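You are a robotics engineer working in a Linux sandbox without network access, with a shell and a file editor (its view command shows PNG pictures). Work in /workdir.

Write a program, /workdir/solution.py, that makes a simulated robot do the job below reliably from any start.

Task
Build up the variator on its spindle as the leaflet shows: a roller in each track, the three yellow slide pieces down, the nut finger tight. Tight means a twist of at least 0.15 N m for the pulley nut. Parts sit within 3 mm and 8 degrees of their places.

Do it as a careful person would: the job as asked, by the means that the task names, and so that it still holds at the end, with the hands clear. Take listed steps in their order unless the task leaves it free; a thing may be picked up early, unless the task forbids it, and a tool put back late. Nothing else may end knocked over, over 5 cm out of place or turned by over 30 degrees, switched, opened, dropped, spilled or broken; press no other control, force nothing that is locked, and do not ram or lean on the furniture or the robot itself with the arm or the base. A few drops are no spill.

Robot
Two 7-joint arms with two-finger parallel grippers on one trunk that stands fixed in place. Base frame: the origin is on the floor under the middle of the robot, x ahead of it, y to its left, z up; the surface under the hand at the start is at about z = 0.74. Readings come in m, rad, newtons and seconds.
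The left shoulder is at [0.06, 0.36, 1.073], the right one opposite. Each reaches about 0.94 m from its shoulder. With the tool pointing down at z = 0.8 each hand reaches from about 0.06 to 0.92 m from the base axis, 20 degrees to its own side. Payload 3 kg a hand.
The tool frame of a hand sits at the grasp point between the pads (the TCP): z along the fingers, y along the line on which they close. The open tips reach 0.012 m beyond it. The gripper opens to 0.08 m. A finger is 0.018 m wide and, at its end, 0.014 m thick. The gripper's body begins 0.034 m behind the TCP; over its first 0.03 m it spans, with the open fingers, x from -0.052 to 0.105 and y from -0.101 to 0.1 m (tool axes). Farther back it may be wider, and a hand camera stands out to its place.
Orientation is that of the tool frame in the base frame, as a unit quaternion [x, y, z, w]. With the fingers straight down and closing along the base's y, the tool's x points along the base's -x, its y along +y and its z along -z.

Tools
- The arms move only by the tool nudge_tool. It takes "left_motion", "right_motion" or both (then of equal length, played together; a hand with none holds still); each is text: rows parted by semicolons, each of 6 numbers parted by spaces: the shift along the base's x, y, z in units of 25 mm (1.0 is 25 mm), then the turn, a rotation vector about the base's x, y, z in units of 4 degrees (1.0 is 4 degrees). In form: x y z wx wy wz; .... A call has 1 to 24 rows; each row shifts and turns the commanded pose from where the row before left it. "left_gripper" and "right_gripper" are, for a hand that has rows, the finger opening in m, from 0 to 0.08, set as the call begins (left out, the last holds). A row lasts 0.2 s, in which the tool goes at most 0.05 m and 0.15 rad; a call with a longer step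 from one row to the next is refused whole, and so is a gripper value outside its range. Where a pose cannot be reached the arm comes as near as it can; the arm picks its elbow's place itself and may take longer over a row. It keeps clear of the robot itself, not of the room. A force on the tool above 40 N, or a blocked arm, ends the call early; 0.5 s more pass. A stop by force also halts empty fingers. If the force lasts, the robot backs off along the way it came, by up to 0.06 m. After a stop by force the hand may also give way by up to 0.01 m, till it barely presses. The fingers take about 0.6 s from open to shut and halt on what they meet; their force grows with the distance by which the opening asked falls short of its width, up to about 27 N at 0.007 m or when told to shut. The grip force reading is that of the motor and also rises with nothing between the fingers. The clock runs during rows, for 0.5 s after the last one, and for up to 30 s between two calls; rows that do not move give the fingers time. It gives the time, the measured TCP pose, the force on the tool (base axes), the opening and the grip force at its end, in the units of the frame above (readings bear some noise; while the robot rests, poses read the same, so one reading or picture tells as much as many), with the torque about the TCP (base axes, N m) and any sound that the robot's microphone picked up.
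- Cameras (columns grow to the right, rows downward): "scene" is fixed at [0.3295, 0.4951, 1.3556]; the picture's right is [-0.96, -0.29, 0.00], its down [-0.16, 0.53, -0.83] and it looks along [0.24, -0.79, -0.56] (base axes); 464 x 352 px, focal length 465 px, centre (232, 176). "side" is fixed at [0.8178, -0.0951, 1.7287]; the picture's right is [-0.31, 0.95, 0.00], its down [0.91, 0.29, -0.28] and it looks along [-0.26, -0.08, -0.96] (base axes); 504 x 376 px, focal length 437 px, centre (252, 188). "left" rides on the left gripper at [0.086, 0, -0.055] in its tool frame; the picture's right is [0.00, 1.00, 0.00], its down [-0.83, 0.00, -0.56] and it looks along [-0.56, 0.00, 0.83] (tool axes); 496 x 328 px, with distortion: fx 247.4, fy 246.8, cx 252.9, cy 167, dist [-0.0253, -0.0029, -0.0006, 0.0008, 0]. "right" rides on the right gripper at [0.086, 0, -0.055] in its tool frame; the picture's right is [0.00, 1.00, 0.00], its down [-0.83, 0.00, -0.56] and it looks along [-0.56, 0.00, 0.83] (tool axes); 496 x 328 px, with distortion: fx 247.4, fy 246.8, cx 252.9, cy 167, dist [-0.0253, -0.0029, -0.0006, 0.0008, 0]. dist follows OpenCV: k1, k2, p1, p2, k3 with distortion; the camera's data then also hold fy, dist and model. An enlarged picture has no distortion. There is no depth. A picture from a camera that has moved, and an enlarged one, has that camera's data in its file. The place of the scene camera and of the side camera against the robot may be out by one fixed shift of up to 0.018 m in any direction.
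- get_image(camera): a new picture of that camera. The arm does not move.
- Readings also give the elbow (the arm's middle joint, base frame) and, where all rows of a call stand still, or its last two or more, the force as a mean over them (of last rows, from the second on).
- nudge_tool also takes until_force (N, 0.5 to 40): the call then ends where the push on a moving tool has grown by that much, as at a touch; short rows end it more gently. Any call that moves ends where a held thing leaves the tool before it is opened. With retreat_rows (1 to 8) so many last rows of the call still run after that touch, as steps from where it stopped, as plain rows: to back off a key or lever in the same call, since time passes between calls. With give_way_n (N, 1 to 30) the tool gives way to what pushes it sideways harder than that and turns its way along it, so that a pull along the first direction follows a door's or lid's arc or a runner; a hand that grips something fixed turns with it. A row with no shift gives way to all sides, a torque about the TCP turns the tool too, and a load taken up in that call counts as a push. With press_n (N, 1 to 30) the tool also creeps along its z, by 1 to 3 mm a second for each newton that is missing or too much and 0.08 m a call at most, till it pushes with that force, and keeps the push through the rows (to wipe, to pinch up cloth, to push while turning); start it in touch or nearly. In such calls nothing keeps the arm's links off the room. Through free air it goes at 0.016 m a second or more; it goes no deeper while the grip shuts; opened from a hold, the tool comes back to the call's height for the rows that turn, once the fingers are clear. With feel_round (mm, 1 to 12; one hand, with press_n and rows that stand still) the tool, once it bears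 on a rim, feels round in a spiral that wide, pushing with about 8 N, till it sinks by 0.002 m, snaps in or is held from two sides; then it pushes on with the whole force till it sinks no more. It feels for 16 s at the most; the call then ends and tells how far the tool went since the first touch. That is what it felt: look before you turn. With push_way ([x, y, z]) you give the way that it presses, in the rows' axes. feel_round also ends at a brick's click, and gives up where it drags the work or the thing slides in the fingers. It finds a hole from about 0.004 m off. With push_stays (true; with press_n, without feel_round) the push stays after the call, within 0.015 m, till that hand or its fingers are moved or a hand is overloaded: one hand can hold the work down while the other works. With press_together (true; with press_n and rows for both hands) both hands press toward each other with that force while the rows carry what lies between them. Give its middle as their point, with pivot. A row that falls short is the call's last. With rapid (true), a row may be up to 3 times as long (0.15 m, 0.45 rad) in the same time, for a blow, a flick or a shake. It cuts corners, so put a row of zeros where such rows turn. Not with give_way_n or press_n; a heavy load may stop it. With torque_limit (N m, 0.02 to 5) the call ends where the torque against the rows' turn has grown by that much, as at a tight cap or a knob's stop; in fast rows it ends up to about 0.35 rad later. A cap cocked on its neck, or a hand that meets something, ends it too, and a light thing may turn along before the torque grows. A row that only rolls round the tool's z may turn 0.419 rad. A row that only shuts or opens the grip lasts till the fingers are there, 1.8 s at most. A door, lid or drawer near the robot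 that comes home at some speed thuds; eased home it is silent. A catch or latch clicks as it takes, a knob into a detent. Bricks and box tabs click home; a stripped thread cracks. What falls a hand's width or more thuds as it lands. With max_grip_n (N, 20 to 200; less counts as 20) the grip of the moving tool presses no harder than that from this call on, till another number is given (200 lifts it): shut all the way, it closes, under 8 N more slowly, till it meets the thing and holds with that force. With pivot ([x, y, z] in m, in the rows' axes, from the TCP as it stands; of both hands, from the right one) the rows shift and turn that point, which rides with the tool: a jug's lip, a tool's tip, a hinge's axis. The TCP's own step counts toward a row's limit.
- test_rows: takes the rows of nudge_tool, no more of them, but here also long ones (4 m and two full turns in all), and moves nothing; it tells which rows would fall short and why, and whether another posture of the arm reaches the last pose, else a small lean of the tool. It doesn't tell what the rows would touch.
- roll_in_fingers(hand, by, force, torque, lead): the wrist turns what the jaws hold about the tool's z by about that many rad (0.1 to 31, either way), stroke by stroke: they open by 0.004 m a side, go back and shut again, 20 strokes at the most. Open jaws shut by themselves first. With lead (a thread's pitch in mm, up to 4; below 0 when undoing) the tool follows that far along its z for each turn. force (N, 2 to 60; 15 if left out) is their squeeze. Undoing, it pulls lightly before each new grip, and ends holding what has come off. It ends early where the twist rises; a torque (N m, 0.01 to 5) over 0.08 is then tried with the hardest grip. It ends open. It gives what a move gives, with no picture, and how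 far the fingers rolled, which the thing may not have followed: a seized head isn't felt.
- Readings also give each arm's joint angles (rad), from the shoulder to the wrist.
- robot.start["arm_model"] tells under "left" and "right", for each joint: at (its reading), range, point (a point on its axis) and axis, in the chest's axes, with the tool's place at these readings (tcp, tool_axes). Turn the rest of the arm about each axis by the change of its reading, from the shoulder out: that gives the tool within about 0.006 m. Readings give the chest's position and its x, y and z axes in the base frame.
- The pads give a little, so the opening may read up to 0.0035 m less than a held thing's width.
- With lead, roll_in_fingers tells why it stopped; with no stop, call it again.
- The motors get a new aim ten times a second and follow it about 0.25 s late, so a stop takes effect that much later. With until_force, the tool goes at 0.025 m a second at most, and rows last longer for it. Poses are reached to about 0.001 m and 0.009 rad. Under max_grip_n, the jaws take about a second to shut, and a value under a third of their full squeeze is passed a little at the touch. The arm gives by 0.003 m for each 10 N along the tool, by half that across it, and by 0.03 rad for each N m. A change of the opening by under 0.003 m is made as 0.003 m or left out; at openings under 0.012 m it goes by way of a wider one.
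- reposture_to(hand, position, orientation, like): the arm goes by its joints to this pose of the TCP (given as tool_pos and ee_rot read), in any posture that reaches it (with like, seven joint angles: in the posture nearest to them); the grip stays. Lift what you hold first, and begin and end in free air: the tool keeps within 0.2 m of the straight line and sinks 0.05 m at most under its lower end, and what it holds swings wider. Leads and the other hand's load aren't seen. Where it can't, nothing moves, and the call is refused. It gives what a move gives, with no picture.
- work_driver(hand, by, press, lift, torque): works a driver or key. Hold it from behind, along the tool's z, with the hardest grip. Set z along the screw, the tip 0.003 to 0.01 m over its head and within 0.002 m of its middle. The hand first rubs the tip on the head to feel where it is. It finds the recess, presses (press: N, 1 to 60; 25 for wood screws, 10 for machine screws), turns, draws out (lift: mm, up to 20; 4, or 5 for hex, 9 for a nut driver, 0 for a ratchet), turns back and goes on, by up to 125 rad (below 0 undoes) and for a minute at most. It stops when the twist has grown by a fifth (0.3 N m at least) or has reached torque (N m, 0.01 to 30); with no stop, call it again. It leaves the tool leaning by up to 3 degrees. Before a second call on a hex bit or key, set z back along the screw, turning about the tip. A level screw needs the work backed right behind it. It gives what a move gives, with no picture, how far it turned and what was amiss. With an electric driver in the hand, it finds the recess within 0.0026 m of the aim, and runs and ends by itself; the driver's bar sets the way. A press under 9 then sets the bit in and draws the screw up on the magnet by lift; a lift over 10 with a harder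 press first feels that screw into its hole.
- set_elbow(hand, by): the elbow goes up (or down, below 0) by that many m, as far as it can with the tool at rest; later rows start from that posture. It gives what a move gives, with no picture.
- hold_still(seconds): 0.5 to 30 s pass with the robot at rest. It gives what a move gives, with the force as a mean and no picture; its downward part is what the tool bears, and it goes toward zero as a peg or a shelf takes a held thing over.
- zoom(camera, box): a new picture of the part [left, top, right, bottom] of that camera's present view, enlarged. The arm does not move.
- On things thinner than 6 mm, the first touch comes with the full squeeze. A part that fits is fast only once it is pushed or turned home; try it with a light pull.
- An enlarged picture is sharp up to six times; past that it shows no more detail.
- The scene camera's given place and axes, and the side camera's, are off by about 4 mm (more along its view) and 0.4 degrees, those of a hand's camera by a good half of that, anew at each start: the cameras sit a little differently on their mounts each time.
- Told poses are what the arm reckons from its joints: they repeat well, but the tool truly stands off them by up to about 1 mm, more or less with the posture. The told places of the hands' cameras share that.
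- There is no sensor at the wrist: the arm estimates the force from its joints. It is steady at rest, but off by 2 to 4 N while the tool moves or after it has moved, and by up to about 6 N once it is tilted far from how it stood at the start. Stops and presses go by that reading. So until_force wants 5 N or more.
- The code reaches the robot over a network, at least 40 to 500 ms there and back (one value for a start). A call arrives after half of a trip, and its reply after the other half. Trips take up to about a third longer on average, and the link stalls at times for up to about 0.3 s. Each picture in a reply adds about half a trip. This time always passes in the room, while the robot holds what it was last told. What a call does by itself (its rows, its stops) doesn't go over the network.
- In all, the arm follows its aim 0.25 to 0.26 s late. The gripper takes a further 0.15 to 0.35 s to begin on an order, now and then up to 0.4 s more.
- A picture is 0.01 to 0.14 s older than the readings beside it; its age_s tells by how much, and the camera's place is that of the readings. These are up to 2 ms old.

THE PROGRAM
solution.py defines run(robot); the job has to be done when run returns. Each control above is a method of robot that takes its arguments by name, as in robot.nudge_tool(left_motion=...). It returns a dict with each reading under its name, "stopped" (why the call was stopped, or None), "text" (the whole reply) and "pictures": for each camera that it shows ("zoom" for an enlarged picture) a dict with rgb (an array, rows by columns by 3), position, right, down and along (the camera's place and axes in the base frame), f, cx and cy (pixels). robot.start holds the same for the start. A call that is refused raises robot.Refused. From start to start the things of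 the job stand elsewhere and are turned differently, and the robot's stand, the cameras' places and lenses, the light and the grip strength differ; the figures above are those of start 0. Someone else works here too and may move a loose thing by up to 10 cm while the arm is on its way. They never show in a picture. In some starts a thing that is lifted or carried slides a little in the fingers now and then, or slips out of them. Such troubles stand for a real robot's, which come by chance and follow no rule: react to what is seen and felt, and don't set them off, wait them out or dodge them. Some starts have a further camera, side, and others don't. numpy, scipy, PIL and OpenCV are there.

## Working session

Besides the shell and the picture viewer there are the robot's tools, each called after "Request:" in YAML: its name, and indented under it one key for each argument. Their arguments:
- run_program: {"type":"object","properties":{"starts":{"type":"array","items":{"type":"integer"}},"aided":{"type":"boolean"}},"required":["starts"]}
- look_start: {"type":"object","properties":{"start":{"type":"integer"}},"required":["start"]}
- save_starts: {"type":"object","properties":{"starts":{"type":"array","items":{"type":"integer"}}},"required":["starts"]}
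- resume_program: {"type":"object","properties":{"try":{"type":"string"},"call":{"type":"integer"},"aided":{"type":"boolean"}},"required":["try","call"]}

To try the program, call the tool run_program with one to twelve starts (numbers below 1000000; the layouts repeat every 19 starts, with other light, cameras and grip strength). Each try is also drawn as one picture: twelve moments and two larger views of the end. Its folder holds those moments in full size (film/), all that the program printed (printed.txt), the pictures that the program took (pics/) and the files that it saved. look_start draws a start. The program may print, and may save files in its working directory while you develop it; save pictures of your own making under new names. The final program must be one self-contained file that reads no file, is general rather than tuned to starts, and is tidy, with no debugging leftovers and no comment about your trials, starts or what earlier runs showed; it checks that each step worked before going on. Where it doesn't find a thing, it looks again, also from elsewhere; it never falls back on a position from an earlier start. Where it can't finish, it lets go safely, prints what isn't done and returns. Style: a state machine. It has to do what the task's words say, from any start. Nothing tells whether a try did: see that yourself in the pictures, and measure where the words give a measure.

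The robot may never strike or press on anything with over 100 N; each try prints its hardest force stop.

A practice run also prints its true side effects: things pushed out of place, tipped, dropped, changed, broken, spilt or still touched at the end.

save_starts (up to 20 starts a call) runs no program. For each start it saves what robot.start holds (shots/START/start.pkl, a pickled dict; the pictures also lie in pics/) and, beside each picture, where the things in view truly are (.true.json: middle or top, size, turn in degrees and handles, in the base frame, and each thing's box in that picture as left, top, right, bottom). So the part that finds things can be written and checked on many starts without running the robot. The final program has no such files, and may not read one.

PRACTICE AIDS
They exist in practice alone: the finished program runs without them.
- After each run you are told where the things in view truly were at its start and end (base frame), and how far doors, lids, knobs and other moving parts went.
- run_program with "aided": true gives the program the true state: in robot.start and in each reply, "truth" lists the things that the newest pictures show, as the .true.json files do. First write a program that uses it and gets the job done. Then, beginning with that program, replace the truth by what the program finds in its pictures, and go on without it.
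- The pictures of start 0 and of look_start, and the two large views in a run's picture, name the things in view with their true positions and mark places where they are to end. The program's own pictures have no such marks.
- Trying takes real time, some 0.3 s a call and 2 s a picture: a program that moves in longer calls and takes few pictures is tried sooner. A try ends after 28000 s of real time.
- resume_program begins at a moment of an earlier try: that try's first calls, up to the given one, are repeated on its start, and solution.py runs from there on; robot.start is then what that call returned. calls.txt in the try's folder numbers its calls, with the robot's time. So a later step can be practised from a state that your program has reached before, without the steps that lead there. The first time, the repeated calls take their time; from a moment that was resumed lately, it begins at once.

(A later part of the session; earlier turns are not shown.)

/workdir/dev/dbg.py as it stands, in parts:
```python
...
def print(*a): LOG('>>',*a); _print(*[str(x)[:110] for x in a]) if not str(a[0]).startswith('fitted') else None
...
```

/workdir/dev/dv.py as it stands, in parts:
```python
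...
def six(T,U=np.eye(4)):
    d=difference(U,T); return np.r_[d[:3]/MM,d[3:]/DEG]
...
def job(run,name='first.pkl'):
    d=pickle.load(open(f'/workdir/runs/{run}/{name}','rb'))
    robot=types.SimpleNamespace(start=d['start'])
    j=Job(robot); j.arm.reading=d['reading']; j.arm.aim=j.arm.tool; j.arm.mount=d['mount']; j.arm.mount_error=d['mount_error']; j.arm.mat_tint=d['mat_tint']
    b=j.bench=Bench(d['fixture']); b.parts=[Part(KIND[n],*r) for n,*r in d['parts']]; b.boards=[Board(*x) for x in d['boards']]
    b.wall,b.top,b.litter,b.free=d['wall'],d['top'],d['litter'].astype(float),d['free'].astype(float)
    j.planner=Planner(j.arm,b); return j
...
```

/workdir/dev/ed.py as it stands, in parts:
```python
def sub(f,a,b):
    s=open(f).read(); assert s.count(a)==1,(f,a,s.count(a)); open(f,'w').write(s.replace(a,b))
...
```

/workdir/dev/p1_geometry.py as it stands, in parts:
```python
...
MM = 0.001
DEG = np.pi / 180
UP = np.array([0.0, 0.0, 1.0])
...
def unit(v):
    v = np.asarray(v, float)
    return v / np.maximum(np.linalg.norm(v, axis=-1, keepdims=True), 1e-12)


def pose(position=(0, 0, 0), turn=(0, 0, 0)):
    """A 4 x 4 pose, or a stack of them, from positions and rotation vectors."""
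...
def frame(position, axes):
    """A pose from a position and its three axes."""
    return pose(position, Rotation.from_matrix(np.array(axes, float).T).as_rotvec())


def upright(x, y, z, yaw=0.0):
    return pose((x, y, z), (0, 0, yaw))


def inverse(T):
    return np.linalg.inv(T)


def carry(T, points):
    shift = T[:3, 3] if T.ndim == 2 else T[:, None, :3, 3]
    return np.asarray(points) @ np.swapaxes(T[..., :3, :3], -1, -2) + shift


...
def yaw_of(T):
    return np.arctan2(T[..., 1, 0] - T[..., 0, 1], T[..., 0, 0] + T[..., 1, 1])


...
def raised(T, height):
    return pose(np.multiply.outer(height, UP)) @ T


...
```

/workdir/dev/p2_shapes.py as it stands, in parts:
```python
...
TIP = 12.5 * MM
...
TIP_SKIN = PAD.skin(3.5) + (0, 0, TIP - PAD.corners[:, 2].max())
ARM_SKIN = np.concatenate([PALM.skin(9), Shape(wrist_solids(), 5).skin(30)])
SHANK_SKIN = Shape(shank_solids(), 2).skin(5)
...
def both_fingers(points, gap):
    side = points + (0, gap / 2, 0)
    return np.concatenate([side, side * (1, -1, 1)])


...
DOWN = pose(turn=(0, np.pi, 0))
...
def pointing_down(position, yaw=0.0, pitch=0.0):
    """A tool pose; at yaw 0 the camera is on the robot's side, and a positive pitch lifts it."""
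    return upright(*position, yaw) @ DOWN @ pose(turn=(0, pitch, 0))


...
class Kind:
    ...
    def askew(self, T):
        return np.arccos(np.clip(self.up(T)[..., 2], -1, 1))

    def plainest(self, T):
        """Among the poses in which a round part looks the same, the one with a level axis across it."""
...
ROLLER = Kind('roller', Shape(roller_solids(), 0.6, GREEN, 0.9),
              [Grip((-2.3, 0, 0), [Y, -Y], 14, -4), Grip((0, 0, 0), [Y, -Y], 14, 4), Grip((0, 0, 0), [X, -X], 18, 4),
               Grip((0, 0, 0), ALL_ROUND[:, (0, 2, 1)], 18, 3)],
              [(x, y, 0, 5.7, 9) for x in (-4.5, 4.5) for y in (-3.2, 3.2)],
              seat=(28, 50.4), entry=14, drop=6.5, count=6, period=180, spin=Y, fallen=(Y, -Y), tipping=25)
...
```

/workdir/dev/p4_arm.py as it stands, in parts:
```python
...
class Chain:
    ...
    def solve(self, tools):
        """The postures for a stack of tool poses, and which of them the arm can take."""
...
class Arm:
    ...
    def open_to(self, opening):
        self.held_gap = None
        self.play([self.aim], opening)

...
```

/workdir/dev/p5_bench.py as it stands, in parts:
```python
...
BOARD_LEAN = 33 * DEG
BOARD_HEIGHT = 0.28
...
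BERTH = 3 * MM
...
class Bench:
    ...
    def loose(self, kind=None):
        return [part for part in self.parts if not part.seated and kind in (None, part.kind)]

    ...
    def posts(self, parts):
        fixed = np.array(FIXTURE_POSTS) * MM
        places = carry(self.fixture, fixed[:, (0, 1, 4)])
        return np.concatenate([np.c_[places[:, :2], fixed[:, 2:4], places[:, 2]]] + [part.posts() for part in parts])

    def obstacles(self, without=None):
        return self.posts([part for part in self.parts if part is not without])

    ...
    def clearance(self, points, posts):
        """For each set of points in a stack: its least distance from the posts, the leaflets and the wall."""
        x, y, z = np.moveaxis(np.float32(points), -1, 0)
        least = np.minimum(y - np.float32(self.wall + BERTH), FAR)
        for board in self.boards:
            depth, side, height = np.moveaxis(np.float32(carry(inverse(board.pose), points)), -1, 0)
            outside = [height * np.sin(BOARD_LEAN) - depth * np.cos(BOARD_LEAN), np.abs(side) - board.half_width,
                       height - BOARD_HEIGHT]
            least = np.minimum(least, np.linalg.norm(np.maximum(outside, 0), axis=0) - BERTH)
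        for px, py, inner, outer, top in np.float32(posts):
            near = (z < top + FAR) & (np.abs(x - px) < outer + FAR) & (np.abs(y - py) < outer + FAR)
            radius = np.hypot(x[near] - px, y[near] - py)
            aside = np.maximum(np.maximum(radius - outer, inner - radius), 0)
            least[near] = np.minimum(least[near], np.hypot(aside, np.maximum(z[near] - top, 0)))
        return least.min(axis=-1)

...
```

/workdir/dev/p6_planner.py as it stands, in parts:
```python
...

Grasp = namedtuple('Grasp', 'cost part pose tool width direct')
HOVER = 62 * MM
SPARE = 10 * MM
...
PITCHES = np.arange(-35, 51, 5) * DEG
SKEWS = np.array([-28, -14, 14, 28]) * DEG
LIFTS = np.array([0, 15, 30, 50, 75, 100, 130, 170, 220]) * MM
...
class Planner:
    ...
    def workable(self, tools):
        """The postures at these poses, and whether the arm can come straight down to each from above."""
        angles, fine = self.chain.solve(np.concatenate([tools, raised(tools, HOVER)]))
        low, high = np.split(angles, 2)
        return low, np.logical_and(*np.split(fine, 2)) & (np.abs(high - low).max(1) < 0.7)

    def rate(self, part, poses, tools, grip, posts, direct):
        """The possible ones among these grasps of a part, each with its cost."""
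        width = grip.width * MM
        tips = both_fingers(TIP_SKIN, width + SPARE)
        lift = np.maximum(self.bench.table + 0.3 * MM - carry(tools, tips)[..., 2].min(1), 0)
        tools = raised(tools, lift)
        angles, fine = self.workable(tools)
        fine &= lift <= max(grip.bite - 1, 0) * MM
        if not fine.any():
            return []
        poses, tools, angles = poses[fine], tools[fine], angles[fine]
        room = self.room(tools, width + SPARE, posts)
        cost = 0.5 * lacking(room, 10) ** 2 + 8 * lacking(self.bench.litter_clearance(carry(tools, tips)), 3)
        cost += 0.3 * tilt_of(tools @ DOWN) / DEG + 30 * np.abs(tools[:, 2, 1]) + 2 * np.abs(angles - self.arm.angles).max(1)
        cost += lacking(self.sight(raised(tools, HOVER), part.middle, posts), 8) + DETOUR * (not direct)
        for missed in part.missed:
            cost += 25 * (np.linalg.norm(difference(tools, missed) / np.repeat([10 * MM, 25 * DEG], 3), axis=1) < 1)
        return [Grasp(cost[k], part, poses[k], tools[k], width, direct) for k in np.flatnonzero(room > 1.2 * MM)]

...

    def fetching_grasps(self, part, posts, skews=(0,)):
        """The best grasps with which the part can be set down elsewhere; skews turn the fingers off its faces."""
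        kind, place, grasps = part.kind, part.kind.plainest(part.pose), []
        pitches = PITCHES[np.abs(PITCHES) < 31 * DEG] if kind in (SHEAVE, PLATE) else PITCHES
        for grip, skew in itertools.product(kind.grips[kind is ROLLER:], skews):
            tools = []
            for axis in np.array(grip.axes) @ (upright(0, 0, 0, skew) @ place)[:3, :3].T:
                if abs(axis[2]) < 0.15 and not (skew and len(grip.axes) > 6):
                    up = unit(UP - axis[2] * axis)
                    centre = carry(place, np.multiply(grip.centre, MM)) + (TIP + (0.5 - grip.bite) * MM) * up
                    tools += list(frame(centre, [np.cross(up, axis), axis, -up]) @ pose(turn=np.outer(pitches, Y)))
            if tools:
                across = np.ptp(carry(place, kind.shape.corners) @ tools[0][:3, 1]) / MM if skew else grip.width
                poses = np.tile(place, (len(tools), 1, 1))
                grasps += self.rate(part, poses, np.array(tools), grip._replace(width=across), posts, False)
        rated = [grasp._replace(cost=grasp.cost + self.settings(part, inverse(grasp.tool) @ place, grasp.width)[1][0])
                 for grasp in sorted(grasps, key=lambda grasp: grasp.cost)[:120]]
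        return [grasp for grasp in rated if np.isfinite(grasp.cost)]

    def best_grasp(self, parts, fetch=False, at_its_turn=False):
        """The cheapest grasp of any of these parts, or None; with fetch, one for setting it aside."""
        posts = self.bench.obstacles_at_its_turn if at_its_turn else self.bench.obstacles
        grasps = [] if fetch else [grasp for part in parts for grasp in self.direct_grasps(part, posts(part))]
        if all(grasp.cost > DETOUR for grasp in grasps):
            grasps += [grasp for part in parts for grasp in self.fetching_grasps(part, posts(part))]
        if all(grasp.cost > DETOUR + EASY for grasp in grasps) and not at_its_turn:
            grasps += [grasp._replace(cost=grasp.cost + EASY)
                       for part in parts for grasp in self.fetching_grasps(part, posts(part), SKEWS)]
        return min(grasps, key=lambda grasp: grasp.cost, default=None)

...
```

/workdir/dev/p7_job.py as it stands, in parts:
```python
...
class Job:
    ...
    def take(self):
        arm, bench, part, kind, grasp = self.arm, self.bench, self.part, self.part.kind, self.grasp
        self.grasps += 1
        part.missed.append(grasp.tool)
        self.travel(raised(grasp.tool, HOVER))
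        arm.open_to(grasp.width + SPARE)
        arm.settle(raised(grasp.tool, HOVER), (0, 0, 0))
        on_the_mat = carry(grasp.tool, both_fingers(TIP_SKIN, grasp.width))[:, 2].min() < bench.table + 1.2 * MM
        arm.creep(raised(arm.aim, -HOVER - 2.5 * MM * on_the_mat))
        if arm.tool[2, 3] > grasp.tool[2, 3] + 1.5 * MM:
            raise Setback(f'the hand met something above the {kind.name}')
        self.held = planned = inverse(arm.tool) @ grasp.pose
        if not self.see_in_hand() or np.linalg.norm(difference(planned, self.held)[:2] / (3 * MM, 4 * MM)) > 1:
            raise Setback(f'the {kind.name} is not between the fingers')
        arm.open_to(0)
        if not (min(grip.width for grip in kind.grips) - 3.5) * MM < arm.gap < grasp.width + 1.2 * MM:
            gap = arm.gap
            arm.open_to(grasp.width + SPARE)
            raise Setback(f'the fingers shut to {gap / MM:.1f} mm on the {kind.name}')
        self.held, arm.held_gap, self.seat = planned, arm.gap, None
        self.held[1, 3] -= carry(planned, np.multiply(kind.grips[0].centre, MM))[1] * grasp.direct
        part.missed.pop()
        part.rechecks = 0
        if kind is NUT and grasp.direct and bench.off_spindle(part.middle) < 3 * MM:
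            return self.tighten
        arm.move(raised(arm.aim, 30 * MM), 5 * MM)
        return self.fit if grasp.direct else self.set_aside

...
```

```bash
cd /workdir; cat dev/dbg.py dev/dv.py dev/o4.py dev/lg.sh dev/build.sh dev/ed.py dev/o6.py; ls runs
```

```text
# ---- debugging wrapper
import time as _time
np.set_printoptions(precision=1,suppress=True,linewidth=200)
_log=open('log.txt','w')
_arm=[None]
def LOG(*a):
    t=_arm[0].reading['time'] if _arm[0] else 0
    _log.write(f'{t:6.0f} {_time.process_time():4.0f} '+' '.join(str(round(float(x),2)) if isinstance(x,(float,np.floating)) else str(x) for x in a)+'\n'); _log.flush()
_print=print
def print(*a): LOG('>>',*a); _print(*[str(x)[:110] for x in a]) if not str(a[0]).startswith('fitted') else None
def six(T,U=np.eye(4)):
    d=difference(U,T); return np.r_[d[:3]/MM,d[3:]/DEG]
def _wrap(cls,name,after):
    f=getattr(cls,name) if cls else globals()[name]
    def g(*a,**k):
        r=f(*a,**k); after(r,*a,**k); return r
    g.__name__=name
    setattr(cls,name,g) if cls else globals().__setitem__(name,g)
def _g(g): return None if not g else (g.part.kind.name,round(float(g.cost)),'direct' if g.direct else 'fetch',(g.tool[:3,3]*1000).round().tolist(),'yaw',round(yaw_of(g.tool@DOWN)/DEG),'lean',round(tilt_of(g.tool@DOWN)/DEG))
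_wrap(Job,'__init__',lambda r,s,*a:_arm.__setitem__(0,s.arm))
_wrap(Job,'calibrate',lambda r,s:LOG('calibrated',six(s.arm.mount_error),six(s.bench.fixture),s.arm.mat_tint*100))
_wrap(Job,'survey',lambda r,s:LOG('survey',[k.name for k in STEPS if s.bench.missing(k)],[(p.kind.name[:5],*(p.middle*1000).round().astype(int).tolist(),round(yaw_of(p.pose)/DEG),round(p.kind.askew(p.pose)/DEG),round(p.score,2)) for p in s.bench.loose()]))
_wrap(Job,'choose',lambda r,s:LOG('choose',r.__name__,_g(s.grasp) if r.__name__=='approach' else ''))
_wrap(Job,'approach',lambda r,s:LOG('approach',r.__name__,six(s.part.pose),s.part.on_table,_g(s.grasp)))
_wrap(Job,'take',lambda r,s:LOG('taken',s.arm.gap*1000))
_wrap(Arm,'creep',lambda r,s,T:LOG('  creep',r,six(s.tool,T),np.array(s.reading['right_force'])) if r else None)
_sih=Job.see_in_hand
_bf=best_fit
_last=[0]
def best_fit(*a,**k):
    r=_bf(*a,**k); _last[0]=r.score; return r
def _see(s):
    h=s.held.copy(); r=_sih(s); LOG('  in hand',r,_last[0],six(s.held,h)); return r
Job.see_in_hand=_see
_wrap(Job,'see_sheave',lambda r,s:LOG('  sheave',_last[0],six(s.bench.seated(SHEAVE)[0].pose,s.bench.fixture)[[0,1,5]]))
_sr=Job.sits_right
def _sits(s,part,view):
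    global best_fit
    keep=best_fit; got=[]
    def bf(*a,**k):
        r=keep(*a,**k); got.append(r); return r
    best_fit=bf
    r=_sr(s,part,view); best_fit=keep
    st=s.bench.own_seat(part); LOG('  sits',part.kind.name,r,got[0].score,np.r_[(inverse(st)@got[0].pose)[:3,3]*1000,part.kind.askew(got[0].pose)/DEG,wrapped(yaw_of(got[0].pose)-yaw_of(st),(part.kind.period or 1)*DEG)/DEG]); return r
Job.sits_right=_sits
_wrap(Job,'let_go',lambda r,s,w:LOG('  let go at',six(raised(s.arm.tool,-HOVER)@s.held,s.part.pose)))
def _call(r,s,control,*a,**k):
    if control=='roll_in_fingers': LOG('  roll',r,s.reading.get('fingers rolled'),six(s.tool)[:3],s.gap*1000)
    elif r and 'as much as was asked' not in r: LOG('  STOP',control,r,six(s.tool),s.reading.get('stops so far'))
    for key in s.reading:
        if 'sound' in key or 'heard' in key: LOG('  SOUND',key,s.reading[key])
_wrap(Arm,'call',_call)
import pickle as _pk
_trace=open('trace.txt','w'); _n=[0]
def _call2(r,s,control,*a,**k):
    _n[0]+=1
    _trace.write(f"{s.reading['time']:6.1f} {s.side[0]} {control[:5]} tool {six(s.tool)[:3]} yaw {yaw_of(s.tool@DOWN)/DEG:.0f} aim-tool {six(s.aim,s.tool)} F {np.array(s.reading[s.side+'_force'])} gap {s.gap*1000:.1f} q {np.round(s.angles,2).tolist()} {sorted(k.keys()-{'hand','position','orientation','like','right_motion'})} {r or ''}\n"); _trace.flush()
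_wrap(Arm,'call',_call2)
def _viewdump(v): return dict(rgb=v.rgb,T=v.T,told=v.told,focal=v.focal,centre=v.centre,dist=v.dist,tool=v.tool,screens=[(next((n for n,o in globals().items() if o is sh or getattr(o,'shape',None) is sh),None),T) for sh,T in v.screens])
_fits=open('fits.pkl','wb')
def _keep(v,k,f,tag):
    _pk.dump((_arm[0].reading['time'],k.name+' '+tag,f.pose,f.score,f.score>SURE,dict(_viewdump(v),mat_tint=v.mat_tint)),_fits); _fits.flush()
def _rec(r,v,k,*a):
    LOG('  looks',k.name,r[0].score,r[1]); _keep(v,k,r[0],'rec')
_wrap(None,'recognise',_rec)
def _bf2(r,v,shape,*a,**kw):
    k=next((k for k in STEPS if k.shape is shape or (shape is RIBS and k is SHEAVE)),None)
    if k: _keep(v,k,r,'fit')
_wrap(None,'best_fit',_bf2)
def _state(s):
    b=s.bench
    return dict(fixture=b.fixture,parts=[(p.kind.name,p.pose,p.seated,p.on_table,p.score,p.missed) for p in b.parts],boards=[tuple(x) for x in b.boards],wall=b.wall,top=b.top,litter=b.litter.astype(np.float16),free=b.free.astype(np.float16),
        mount=s.arm.mount,mount_error=s.arm.mount_error,mat_tint=s.arm.mat_tint,reading={k:v for k,v in s.arm.reading.items() if k!='pictures'},start=s.arm.robot.start)
def _dump(name): return lambda r,s:_pk.dump(_state(s),open(name,'wb')) if s.bench else None
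import os as _os
_wrap(Job,'survey',lambda r,s:_dump('survey.pkl' if _os.path.exists('first.pkl') else 'first.pkl')(r,s))
_wrap(Job,'give_up',_dump('end.pkl'))
"""offline helpers"""
import sys,pickle,glob,os,types,numpy as np,cv2,json
src=''.join(open(f).read() for f in sorted(glob.glob('/workdir/dev/p[1-7]_*.py')))
S=types.ModuleType('S'); sys.modules['S']=S
exec(compile(src,'S','exec'),S.__dict__)
globals().update({k:v for k,v in S.__dict__.items() if not k.startswith('__')})
np.set_printoptions(precision=1,suppress=True,linewidth=200)
KIND={k.name+s:k for k in STEPS for s in ('',' rec',' fit')}
def six(T,U=np.eye(4)):
    d=difference(U,T); return np.r_[d[:3]/MM,d[3:]/DEG]
def mkview(d):
    T=d['told']
    v=View(dict(rgb=d['rgb'],position=T[:3,3],right=T[:3,0],down=T[:3,1],along=T[:3,2],f=d['focal'][0],fy=d['focal'][1],cx=d['centre'][0]+.5,cy=d['centre'][1]+.5,dist=d['dist']),inverse(T)@d['T'],d.get('mat_tint'))
    v.tool=d['tool']
    v.screens=[(getattr(getattr(S,n),'shape',getattr(S,n)),T) for n,T in d['screens'] if n]
    return v
def fits(run):
    f=open(f'/workdir/runs/{run}/fits.pkl','rb')
    while True:
        try: yield pickle.load(f)
        except EOFError: return
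def draw(v,items,scale=2):
    im=cv2.resize(v.rgb[...,::-1].copy(),None,fx=scale,fy=scale,interpolation=cv2.INTER_CUBIC)
    for (shape,T),c in zip(items,[(0,0,255),(255,255,0),(255,0,255),(0,255,255)]*9):
        for p in v.outline(shape,T)[1]: cv2.circle(im,tuple(int(round((x+.5)*scale-.5)) for x in p),1,c,-1)
    return im
def sheet(ims,cols,path='/tmp/m.png'):
    while len(ims)%cols: ims.append(ims[0]*0)
    cv2.imwrite(path,np.vstack([np.hstack(ims[i:i+cols]) for i in range(0,len(ims),cols)]))
def job(run,name='first.pkl'):
    d=pickle.load(open(f'/workdir/runs/{run}/{name}','rb'))
    robot=types.SimpleNamespace(start=d['start'])
    j=Job(robot); j.arm.reading=d['reading']; j.arm.aim=j.arm.tool; j.arm.mount=d['mount']; j.arm.mount_error=d['mount_error']; j.arm.mat_tint=d['mat_tint']
    b=j.bench=Bench(d['fixture']); b.parts=[Part(KIND[n],*r) for n,*r in d['parts']]; b.boards=[Board(*x) for x in d['boards']]
    b.wall,b.top,b.litter,b.free=d['wall'],d['top'],d['litter'].astype(float),d['free'].astype(float)
    j.planner=Planner(j.arm,b); return j
def g_(g): return None if not g else (g.part.kind.name,round(float(g.cost)),'direct' if g.direct else 'fetch',(g.tool[:3,3]*1000).round().tolist(),'yaw',round(yaw_of(g.tool@DOWN)/DEG),'lean',round(tilt_of(g.tool@DOWN)/DEG))
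NAMES={'pulley boss':BOSS,'sliding sheave':SHEAVE,'roller weight':ROLLER,'ramp plate':PLATE,'slide piece':SLIDE,'pulley washer':WASHER,'pulley nut':NUT}
def truth(k):
    things=[]
    for f in glob.glob(f'/workdir/shots/{k}/pics/*.true.json'):
        for t in json.load(open(f))['things']:
            if not any(t['name']==o['name'] and np.allclose(t['centre'],o['centre'],atol=.002) for o in things): things.append(t)
    return things
def mock(k):
    start=pickle.load(open(f'/workdir/shots/{k}/start.pkl','rb'))
    j=Job(types.SimpleNamespace(start=start)); th=truth(k)
    sp=sorted([t['centre'] for t in th if t['name']=='steel plate']); y0=sp[0][1]-.302
    xy=np.array([t['centre'][:2] for t in th if t['name'] in NAMES])
    x0=max([sp[0][0]+d for d in (.143,.018,-.107)],key=lambda x:np.abs(xy-(x,y0)).max(1).min()-0.1*abs(xy[:,0].mean()-x))
    b=j.bench=Bench(upright(x0,y0,.74)); b.wall=y0-.35
    b.boards=[Board(upright(x0+.238,y0+.47,.74),.15),Board(upright(max(x0+.18,xy[xy[:,1]<y0+.17,0].max()+.03),y0-.05,.74),.216)]
    for t in th:
        if t['name']=='leaflet' and t['centre'][1]<y0+.25:
            yaw=(t['yaw']+90)*DEG; b.boards.append(Board(upright(t['centre'][0]-.0913*np.cos(yaw),t['centre'][1]-.0913*np.sin(yaw),.74,yaw),.216))
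        if t['name'] in NAMES:
            kind=NAMES[t['name']]; T=upright(0,0,0,(t['yaw']+(30 if kind in (SHEAVE,PLATE,NUT) else 0))*DEG)
            b.parts.append(Part(kind,pose(np.array(t['centre'])-carry(T,kind.shape.middle))@T))
    cells=b.places(np.mgrid[0:660,0:840].T)
    b.top=(cells[...,0]>x0-.23)&(cells[...,1]>b.wall)&(cells[...,1]<y0+.24)&(cells[...,0]<x0+.17)
    b.free=distance_to(~b.top)
    j.planner=Planner(j.arm,b); return j
from dv import *
j=job('024_start0','end.pkl'); b=j.bench; P=j.planner
part=b.loose(ROLLER)[0]; g=P.best_grasp([part]); print(g_(g), g.width)
print([six(x) for x in P.route(j.arm.aim,raised(g.tool,HOVER),b.obstacles(),NOTHING)[:2]])
j=job('020_start1','end.pkl') if 0 else None
for t,name,T,score,ok,d in fits('024_start1'):
    if abs(t-224)<1:
        j=job('024_start1','end.pkl'); d['mat_tint']=j.arm.mat_tint; v=mkview(d); p=Part(ROLLER,T); j.bench.parts.append(p)
        print(agreement(v,ROLLER.shape,T), j.sits_right(p,v), six(p.pose))
#!/bin/bash
# lg.sh run from to : log without the routine lines
awk -v a=${2:-0} -v b=${3:-99999} '$1>=a && $1<=b' /workdir/runs/$1/log.txt | cut -c1-${4:-170} | sed 's/  */ /g'
#!/bin/bash
cd /workdir/dev
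cat p1_geometry.py p2_shapes.py p3_seeing.py p4_arm.py p5_bench.py p6_planner.py p7_job.py $@ > ../solution.py
python3 -c "import runpy; runpy.run_path('../solution.py')"; rm -f log.txt trace.txt fits.pkl
def sub(f,a,b):
    s=open(f).read(); assert s.count(a)==1,(f,a,s.count(a)); open(f,'w').write(s.replace(a,b))
def between(f,a,b,new):
    s=open(f).read(); i=s.index(a); k=s.index(b,i); open(f,'w').write(s[:i]+new+s[k:])
from dv import *
run=sys.argv[1]; ts=[float(x) for x in sys.argv[2].split(',')]; only=sys.argv[3] if len(sys.argv)>3 else ''
ims=[]
for t,name,T,score,ok,d in fits(run):
    if any(abs(t-x)<1.01 for x in ts) and only in name:
        v=mkview(d); im=draw(v,[(KIND[name].shape,T)],0.9)
        cv2.putText(im,f'{t:.0f} {name} {score:.2f} {ok}',(4,14),0,0.5,(0,255,255),1); ims.append(im); print(t,name,round(score,2),ok,six(T),v.eye*1000)
sheet(ims[:12],3)
002_start0
003_start0
004_start0
005_start0
005_start1
005_start15
005_start6
006_start0
007_start0
007_start6
008_start0
009_start0
010_start0
011_start0
012_start0
013_start0
014_start0
015_start0
016_start0
017_start0
018_start11
018_start12
018_start13
018_start16
018_start2
018_start3
018_start4
018_start5
018_start7
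018_start8
019_start0
020_start0
020_start1
021_start0
022_start0
023_start0
024_start0
024_start1
```

View /workdir/start0/pics/000_scene.png

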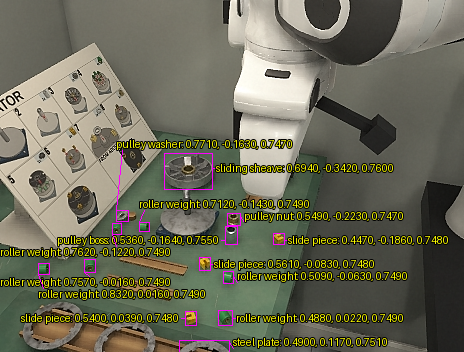

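```bash
cd /workdir/dev; cat > o10.py <<'E'
from dv import *
j=job('024_start0','end.pkl'); b=j.bench; P=j.planner
part=b.loose(ROLLER)[0]; print(six(part.pose), [ (six(x.pose),x.half_width) for x in b.boards], P.chain.shoulder)
kind=part.kind; place=kind.plainest(part.pose); posts=b.obstacles(part)
for gi,grip in enumerate(kind.grips[1:3]):
  for skew in [0]+list(SKEWS):
    for axis in np.array(grip.axes) @ (upright(0, 0, 0, skew) @ place)[:3, :3].T:
        if abs(axis[2])<.15:
            up = unit(UP - axis[2] * axis)
            centre = carry(place, np.multiply(grip.centre, MM)) + (TIP + (0.5 - grip.bite) * MM) * up
            tools=frame(centre, [np.cross(up, axis), axis, -up]) @ pose(turn=np.outer(PITCHES, Y))
            across = np.ptp(carry(place, kind.shape.corners) @ tools[0][:3, 1]) if skew else grip.width*MM
            tips = both_fingers(TIP_SKIN, across + SPARE)
            lift = np.maximum(b.table + 0.3 * MM - carry(tools, tips)[..., 2].min(1), 0)
            tools=raised(tools,lift)
            ang,fine=P.workable(tools); f0=P.chain.solve(tools)[1]
            room=P.room(tools,across+SPARE,posts)
            if f0.any(): print(gi,round(skew/DEG),'yaw',round(yaw_of(tools[7]@DOWN)/DEG),[(round(p/DEG),int(f),round(r*1000),round(l*1000)) for p,f,r,l,o in zip(PITCHES,fine,room,lift,f0) if o])
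E
python3 o10.py
```

```text
[833.   17.7 748.9  -0.    0.  113.6] [(array([ 812.7, -229.4,  739.7,    0. ,    0. ,   -0.5]), np.float64(0.21600934559032695)), (array([870.7, 186.6, 739.7,   0. ,   0. ,   0.5]), np.float64(0.05001041553663121))] [ 0.1 -0.4  1.1]
1 0 yaw 24 [(-35, 1, -11, 0), (-30, 1, -3, 0), (-25, 1, -3, 0)]
1 0 yaw -156 [(25, 1, -3, 0), (30, 1, -3, 0), (35, 1, -3, 0), (40, 1, -3, 0), (45, 1, -3, 0)]
1 -28 yaw -4 [(-35, 1, -11, 0), (-30, 1, -3, 0)]
1 -28 yaw 176 [(30, 1, -3, 0), (35, 1, -3, 0), (40, 1, -3, 0), (45, 1, -3, 0), (50, 1, -3, 0)]
1 -14 yaw 10 [(-35, 1, -11, 0), (-30, 1, -3, 0), (-25, 1, -3, 0)]
1 -14 yaw -170 [(25, 1, -3, 0), (30, 1, -3, 0), (35, 1, -3, 0), (40, 1, -3, 0), (45, 1, -3, 0), (50, 1, -3, 0)]
1 14 yaw 38 [(-35, 1, -11, 0), (-30, 1, -3, 0), (-25, 1, -3, 0)]
1 14 yaw -142 [(25, 1, -3, 0), (30, 1, -3, 0), (50, 1, -3, 0)]
1 28 yaw 52 [(-35, 1, -11, 0), (-30, 1, -3, 0), (-25, 1, -3, 0)]
1 28 yaw -128 [(40, 0, -3, 0), (45, 1, -3, 0), (50, 1, -3, 0)]
```

```bash
cd /workdir/dev; cat >> o10.py <<'E'
tool=pointing_down((.833,.0177,.758),-4*DEG,-30*DEG)
pts=carry(tool,np.concatenate([both_fingers(TIP_SKIN,.03),both_fingers(SHANK_SKIN,.03),ARM_SKIN]))
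c=b.clearance(pts[:,None],posts); k=np.argsort(c)[:5]; print(pts[k]*1000,c[k]*1000, carry(inverse(tool),pts[k])*1000)
E
python3 o10.py | tail -12
```

```text
1 14 yaw -142 [(25, 1, -3, 0), (30, 1, -3, 0), (50, 1, -3, 0)]
1 28 yaw 52 [(-35, 1, -11, 0), (-30, 1, -3, 0), (-25, 1, -3, 0)]
1 28 yaw -128 [(40, 0, -3, 0), (45, 1, -3, 0), (50, 1, -3, 0)]
[[835.1 -13.5 768.6]
 [833.4 -13.4 767.6]
 [834.2 -14.9 770.4]
 [832.5 -14.8 769.4]
 [843.3 -12.4 754.1]] [-2.9 -2.8 -2.7 -1.8 -1.7] [[ -9.  -31.   -7. ]
 [ -7.  -31.   -7. ]
 [ -9.2 -32.4  -9. ]
 [ -7.2 -32.4  -9. ]
 [ -8.8 -29.3   9.6]]
```

```bash
cd /workdir/dev; cat > /tmp/e.py <<'E'
from ed import *
f='p5_bench.py'
sub(f,"""            outside = [height * np.sin(BOARD_LEAN) - depth * np.cos(BOARD_LEAN), np.abs(side) - board.half_width,
                       height - BOARD_HEIGHT]
            least = np.minimum(least, np.linalg.norm(np.maximum(outside, 0), axis=0) - BERTH)
""","""            outside = [height * np.sin(BOARD_LEAN) - depth * np.cos(BOARD_LEAN) - BERTH, np.abs(side) - board.half_width,
                       height - BOARD_HEIGHT]
            least = np.minimum(least, np.linalg.norm(np.maximum(outside, 0), axis=0))
""")
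f='p6_planner.py'
sub(f,"'cost part pose tool width direct'","'cost part pose tool width opening direct'")
sub(f,"SKEWS = np.array([-28, -14, 14, 28]) * DEG","SKEWS = np.array([0, -14, 14, -28, 28]) * DEG")
sub(f,"def rate(self, part, poses, tools, grip, posts, direct):","def rate(self, part, poses, tools, grip, posts, direct, spare=SPARE):")
sub(f,"""        tips = both_fingers(TIP_SKIN, width + SPARE)
        lift""","""        tips = both_fingers(TIP_SKIN, width + spare)
        lift""")
sub(f,"        room = self.room(tools, width + SPARE, posts)\n        cost = 0.5","        room = self.room(tools, width + spare, posts)\n        cost = 0.5")
sub(f,"[Grasp(cost[k], part, poses[k], tools[k], width, direct) for k in np.flatnonzero(room > 1.2 * MM)]","[Grasp(cost[k], part, poses[k], tools[k], width, width + spare, direct)\n                for k in np.flatnonzero(room > 1.2 * MM)]")
sub(f,'''    def fetching_grasps(self, part, posts, skews=(0,)):
        """The best grasps with which the part can be set down elsewhere; skews turn the fingers off its faces."""
''','''    def fetching_grasps(self, part, posts, tight=False):
        """The best grasps with which the part can be set down elsewhere; tight ones open less and may be askew."""
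''')
sub(f,"itertools.product(kind.grips[kind is ROLLER:], skews)","itertools.product(kind.grips[kind is ROLLER:], SKEWS if tight else [0])")
sub(f,"grip._replace(width=across), posts, False)","grip._replace(width=across), posts, False,\n                                    SPARE / 2 if tight else SPARE)")
sub(f,"self.fetching_grasps(part, posts(part), SKEWS)]","self.fetching_grasps(part, posts(part), tight=True)]")
f='p7_job.py'
sub(f,"""        arm.open_to(grasp.width + SPARE)
        arm.settle""","""        arm.open_to(grasp.opening)
        arm.settle""")
sub(f,"""            arm.open_to(grasp.width + SPARE)
            raise""","""            arm.open_to(grasp.opening)
            raise""")
E
PYTHONPATH=. python3 /tmp/e.py; time python3 o4.py
```

```text
('roller', 137, 'fetch', [833.0, 18.0, 758.0], 'yaw', 176, 'lean', 50) 0.022073282640379444
[array([ 610.2, -171.9,  871.1,   47. ,  173.8,    0.4]), array([833. ,  17.7, 819.9, 161.4,  -6.2,  75.2])]
0.5020039645267803 True [ 708.3 -248.4  789.8    0.     0.   -29.9]
real	0m1.744s
user	0m2.202s
sys	0m0.096s
```

```bash
cd /workdir/dev; ./build.sh dbg.py
```

```text
(no output)
```

Request:
run_program:
  starts: [0,1]

```text
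start 0: the program ran to its end; ended at 372 s after 249 calls; force stops 0; side effects: none; picture: runs/025_start0/film.png
truly, at the start (base frame, m): pulley boss middle [0.536, -0.164, 0.755], turned -128.0 degrees; sliding sheave middle [0.694, -0.342, 0.76], turned -125.0 degrees; roller weight middle [0.762, -0.122, 0.749], turned -148.0 degrees; roller weight middle [0.757, -0.016, 0.749], turned -145.0 degrees; roller weight middle [0.832, 0.016, 0.749], turned 113.0 degrees; roller weight middle [0.509, -0.063, 0.749], turned -89.0 degrees; roller weight middle [0.488, 0.022, 0.749], turned 47.0 degrees; roller weight middle [0.712, -0.143, 0.749], turned -82.0 degrees; ramp plate middle [0.512, -0.415, 0.753], turned 12.0 degrees; slide piece middle [0.561, -0.083, 0.748], turned 138.0 degrees; slide piece middle [0.447, -0.186, 0.748], turned -133.0 degrees; slide piece middle [0.54, 0.039, 0.748], turned 37.0 degrees; pulley washer middle [0.771, -0.163, 0.747], turned -85.0 degrees; pulley nut middle [0.549, -0.223, 0.747], turned -29.0 degrees; steel plate middle [0.49, 0.117, 0.751], turned -90.0 degrees; release bearing middle [0.49, 0.227, 0.745], turned -90.0 degrees
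truly, at the end (base frame, m): pulley boss middle [0.633, -0.185, 0.785], turned -147.0 degrees; sliding sheave middle [0.633, -0.185, 0.79], turned -89.0 degrees; roller weight middle [0.609, -0.2, 0.79], turned -149.0 degrees; roller weight middle [0.658, -0.199, 0.79], turned 151.0 degrees; roller weight middle [0.832, 0.016, 0.749], turned 113.0 degrees; roller weight middle [0.633, -0.157, 0.79], turned -89.0 degrees; roller weight middle [0.658, -0.171, 0.79], turned 31.0 degrees; roller weight middle [0.609, -0.172, 0.79], turned -30.0 degrees; ramp plate middle [0.512, -0.415, 0.753], turned 12.0 degrees; slide piece middle [0.561, -0.083, 0.748], turned 138.0 degrees; slide piece middle [0.447, -0.186, 0.748], turned -133.0 degrees; slide piece middle [0.54, 0.039, 0.748], turned 37.0 degrees; pulley washer middle [0.771, -0.163, 0.747], turned -85.0 degrees; pulley nut middle [0.549, -0.223, 0.747], turned -29.0 degrees; leaflet middle [0.904, -0.232, 0.873], turned -90.0 degrees; steel plate middle [0.615, 0.117, 0.751], turned -90.0 degrees
set the roller aside
the roller cannot be taken
not fitted: roller, ramp plate, slide piece, washer, nut

start 1: the program ran to its end; ended at 2621 s after 1953 calls; force stops 0; side effects: none; picture: runs/025_start1/film.png
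truly, at the start (base frame, m): pulley boss middle [0.56, -0.129, 0.755], turned 164.0 degrees; sliding sheave middle [0.736, -0.396, 0.76], turned 99.0 degrees; roller weight middle [0.549, -0.3, 0.749], turned 146.0 degrees; roller weight middle [0.856, -0.445, 0.749], turned 58.0 degrees; roller weight middle [0.865, -0.221, 0.749], turned 33.0 degrees; roller weight middle [0.619, -0.183, 0.749], turned -141.0 degrees; roller weight middle [0.55, -0.224, 0.749], turned 158.0 degrees; roller weight middle [0.834, -0.173, 0.749], turned 100.0 degrees; ramp plate middle [0.551, -0.407, 0.757], turned -122.0 degrees; slide piece middle [0.616, -0.297, 0.748], turned 12.0 degrees; slide piece middle [0.738, -0.29, 0.748], turned -52.0 degrees; slide piece middle [0.603, -0.218, 0.748], turned 167.0 degrees; pulley washer middle [0.765, -0.155, 0.741], turned -71.0 degrees; pulley nut middle [0.854, -0.321, 0.747], turned -42.0 degrees; steel plate middle [0.54, 0.067, 0.751], turned -90.0 degrees; release bearing middle [0.54, 0.177, 0.745], turned -90.0 degrees
truly, at the end (base frame, m): pulley boss middle [0.683, -0.235, 0.785], turned 141.0 degrees; sliding sheave middle [0.682, -0.235, 0.79], turned -46.0 degrees; roller weight middle [0.701, -0.255, 0.79], turned 134.0 degrees; roller weight middle [0.674, -0.262, 0.79], turned -106.0 degrees; roller weight middle [0.69, -0.208, 0.79], turned 75.0 degrees; roller weight middle [0.655, -0.242, 0.79], turned 15.0 degrees; roller weight middle [0.709, -0.228, 0.79], turned -166.0 degrees; roller weight middle [0.663, -0.215, 0.79], turned 134.0 degrees; ramp plate middle [0.683, -0.235, 0.807], turned -161.0 degrees; slide piece middle [0.616, -0.297, 0.748], turned 12.0 degrees; slide piece middle [0.725,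 -0.246, 0.809], turned -16.0 degrees; slide piece middle [0.603, -0.218, 0.748], turned 167.0 degrees; pulley washer middle [0.765, -0.155, 0.741], turned -71.0 degrees; pulley nut middle [0.854, -0.321, 0.747], turned -42.0 degrees; steel plate middle [0.665, 0.067, 0.751], turned -90.0 degrees; leaflet middle [1.006, -0.29, 0.873], turned -91.0 degrees

fit: the slide piece does not go down
set the slide piece aside
the slide piece stopped 4.1 mm above its seat
the slide piece stopped 4.4 mm above its seat
the slide piece stopped 4.3 mm above its seat
fit: the slide piece does not go down
set the slide piece aside
the slide piece stopped 4.5 mm above its seat
the slide piece stopped 4.1 mm above its seat
the slide piece stopped 4.3 mm above its seat
fit: the slide piece does not go down
set the slide piece aside
the slide piece stopped 4.5 mm above its seat
the slide piece stopped 4.5 mm above its seat
the slide piece stopped 4.5 mm above its seat
fit: the slide piece does not go down
set the slide piece aside
the slide piece stopped 4.4 mm above its seat
the slide piece stopped 4.3 mm above its seat
the slide piece stopped 4.4 mm above its seat
fit: the slide piece does not go down
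set the slide piece aside
the slide piece stopped 4.4 mm above its seat
the slide piece stopped 4.7 mm above its seat
the slide piece stopped 4.6 mm above its seat
fit: the slide piece does not go down
set the slide piece aside
the slide piece stopped 4.5 mm above its seat
the slide piece stopped 4.4 mm above its seat
the slide piece stopped 4.4 mm above its seat
fit: the slide piece does not go down
set the slide piece aside
the slide piece stopped 4.3 mm above its seat
the slide piece stopped 4.6 mm above its seat
the slide piece stopped 4.3 mm above its seat
fit: the slide piece does not go down
set the slide piece aside
the slide piece stopped 4.5 mm above its seat
the slide piece stopped 4.3 mm above its seat
the slide piece stopped 4.2 mm above its seat
fit: the slide piece does not go down
set the slide piece aside
the slide piece stopped 4.4 mm above its seat
the slide piece stopped 4.3 mm above its seat
the slide piece stopped 5.5 mm above its seat
fit: the slide piece does not go down
set the slide piece aside
the slide piece stopped 4.3 mm above its seat
the slide piece stopped 4.3 mm above its seat
the slide piece stopped 4.4 mm above its seat
fit: the slide piece does not go down
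set the slide piece aside
the slide piece stopped 4.2 mm above its seat
the slide piece stopped 4.4 mm above its seat
the slide piece stopped 4.2 mm above its seat
fit: the slide piece does not go down
set the slide piece aside
the slide piece stopped 4.4 mm above its seat
the slide piece stopped 4.2 mm above its seat
the slide piece stopped 4.4 mm above its seat
fit: the slide piece does not go down
not fitted: slide piece, washer, nut
```

```bash
cd /workdir; dev/lg.sh 025_start0 330 400; echo; dev/lg.sh 025_start1 330 500
```

```text
 334 57 in hand True 0.84 [-0.1 -0.1 -0.8 0.1 0. 0.1]
 337 57 taken 13.0
 343 58 in hand True 0.75 [ 0.1 0.1 -0.8 0.1 -0. 0. ]
 343 59 sheave 0.63 [ 0.1 -0.7 60.4]
 354 59 creep True [ 0.6 0.2 8.3 -0.1 -0.4 -0. ] [-0.6 0.8 0.5]
 357 59 let go at [-0.9 0.1 5.3 0.1 -0. 0.1]
 359 59 sits roller True 0.77 [ 0.3 0.5 0.4 0.1 -0.5]
 359 59 >> fitted the roller
 359 60 choose approach ('roller', 134, 'fetch', [833.0, 17.0, 758.0], 'yaw', 176, 'lean', 50)
 365 60 looks roller 0.65 True
 365 61 approach choose [831.4 15.5 748.8 0. -0. 113.6] True None
 365 61 >> the roller cannot be taken
 365 61 choose give_up 
 371 61 >> not fitted: roller, ramp plate, slide piece, washer, nut

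 332 78 taken 16.9
 332 78 in hand True 0.65 [-0.3 0.4 -0.5 -0. 0. -0.1]
 338 79 creep True [ 0.3 0.5 4.1 0. 0. -0.2] [-0.1 0.8 0.5]
 340 79 let go at [-0.3 -0.5 1.2 0. 0. -0. ]
 340 79 >> set the roller aside
 340 79 choose approach ('roller', 9, 'direct', [587.0, -108.0, 763.0], 'yaw', 60, 'lean', 20)
 343 79 looks roller 0.7 True
 343 79 approach take [ 581.9 -114.6 748.3 0.1 -0.1 60.1] True ('roller', 6, 'direct', [584.0, -112.0, 765.0], 'yaw', 60, 'lean', 20)
 350 79 in hand True 0.83 [-0.4 0.5 -0.6 0. -0. 0.2]
 353 79 taken 13.0
 358 79 in hand True 0.73 [-0.3 0.1 -0.6 -0.3 -0. 0.3]
 358 80 sheave 0.59 [ 0.1 0.2 179.6]
 365 81 creep True [ 0.5 0.4 8.5 0.1 -0.2 0. ] [-1.1 0.3 -0.4]
 368 81 let go at [-0.4 0.1 4.3 -0.1 0.3 0.1]
 370 81 sits roller True 0.63 [ 0.3 -0.3 0.2 0. -2. ]
 370 81 >> fitted the roller
 370 81 choose approach ('roller', 53, 'fetch', [857.0, -446.0, 758.0], 'yaw', -32, 'lean', 5)
 377 82 looks roller 0.67 True
 377 82 approach take [ 857.4 -445.7 748.3 0. -0. 58.4] True ('roller', 48, 'fetch', [857.0, -446.0, 758.0], 'yaw', -32, 'lean', 5)
 383 82 in hand True 0.59 [ 0.9 -0.3 -1.1 0. 0.1 0.2]
 387 82 taken 16.9
 387 82 in hand True 0.6 [ 0.5 0.1 -0.7 0. 0.5 0.1]
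 395 82 let go at [-1.4 0.3 -3.6 -0.2 0.2 -0. ]
 395 82 >> set the roller aside
 395 82 choose approach ('roller', 3, 'direct', [707.0, -444.0, 765.0], 'yaw', 15, 'lean', 0)
 399 83 looks roller 0.76 True
 399 83 approach take [ 705.2 -443.1 748.3 0. -0. 15.4] True ('roller', 0, 'direct', [703.0, -444.0, 765.0], 'yaw', 15, 'lean', 0)
 405 83 in hand True 0.84 [ 0.1 -0.1 -0.7 0.1 0. 0.2]
 409 83 taken 13.0
 416 83 in hand True 0.72 [ 0.1 0.1 -0.7 0.1 -0. 0.3]
 416 85 sheave 0.6 [ 0.7 0.5 177.8]
 424 85 creep True [ 0.3 0.3 9.1 0. -0.2 -0.2] [ 0. -0.4 0.6]
 426 85 let go at [ 0.4 -0.3 6.1 0. -0.2 -0.2]
 429 85 sits roller True 0.68 [ 0.4 -0.5 -0.3 0.3 0.8]
 429 85 >> fitted the roller
 429 85 choose inspect 
 429 86 sheave 0.65 [ 0.2 0.4 177.9]
 429 87 sits roller True 0.73 [-0.1 0.2 0.4 0. -0.4]
 429 87 sits roller True 0.75 [ 0.1 0.1 0.4 0.1 -0.1]
 429 87 sits roller True 0.7 [ 0.2 0.4 -0.1 0.1 -0.1]
 429 88 sits roller True 0.74 [-0.1 -0.3 -0.2 0.3 0.6]
 429 88 sits roller True 0.7 [ 0.4 -0.2 0.5 0.3 0.8]
 429 88 sits roller True 0.75 [-0.1 -0.3 0.2 1.4 0.5]
 429 88 choose approach ('ramp plate', 1, 'direct', [551.0, -407.0, 768.0], 'yaw', 133, 'lean', 0)
 435 90 looks ramp plate 0.42 False
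 440 91 approach take [ 551.1 -406.9 750.5 -0.7 0.1 27.9] False ('ramp plate', 1, 'direct', [551.0, -407.0, 769.0], 'yaw', 73, 'lean', 1)
 446 91 in hand True 0.46 [-0.3 0.7 0.1 -0.5 0.1 -0.1]
 450 91 taken 29.5
 456 92 in hand True 0.45 [-0.5 0.2 0.6 -0.3 0. -0.1]
 465 92 let go at [ 0.2 -0.2 -3.7 0. -0.2 0. ]
 465 94 sits ramp plate True 0.44 [ 0.5 -0.3 0.2 0.3 0.6]
 465 94 >> fitted the ramp plate
 465 94 choose approach ('slide piece', 1, 'direct', [644.0, -445.0, 760.0], 'yaw', -60, 'lean', 0)
 469 95 looks slide piece 0.66 True
 469 95 approach take [ 645.5 -447.6 739.2 -0. 0. -59.8] True ('slide piece', 0, 'direct', [646.0, -448.0, 760.0], 'yaw', -60, 'lean', 0)
 476 96 in hand True 0.75 [ 1.2 -0.2 -2. -0. -0.4 -0.1]
 480 96 taken 15.5
 482 96 in hand True 0.68 [-0.9 -0. -0.4 0.5 -0.8 0.7]
 482 96 sheave 0.59 [ 0.7 0.1 177.8]
 489 96 creep True [ 0.6 0.6 7.3 0.2 0. -0.1] [ 0.5 -0.3 2.5]
 489 96 >> the slide piece stopped 4.3 mm above its seat
 491 96 in hand True 0.67 [-0.2 0. 0.1 0.1 -0.3 0.1]
 491 97 sheave 0.61 [ 0.4 0.3 178.9]
 497 97 creep True [ 0.1 -0.2 7.3 0. -0.1 0.3] [-0.9 -0.2 2.2]
 497 97 >> the slide piece stopped 4.3 mm above its seat
 500 97 in hand True 0.67 [ 0.1 -0. -0. 0.1 0.1 0.2]
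 500 97 sheave 0.63 [ 0.1 0.1 179.2]
```

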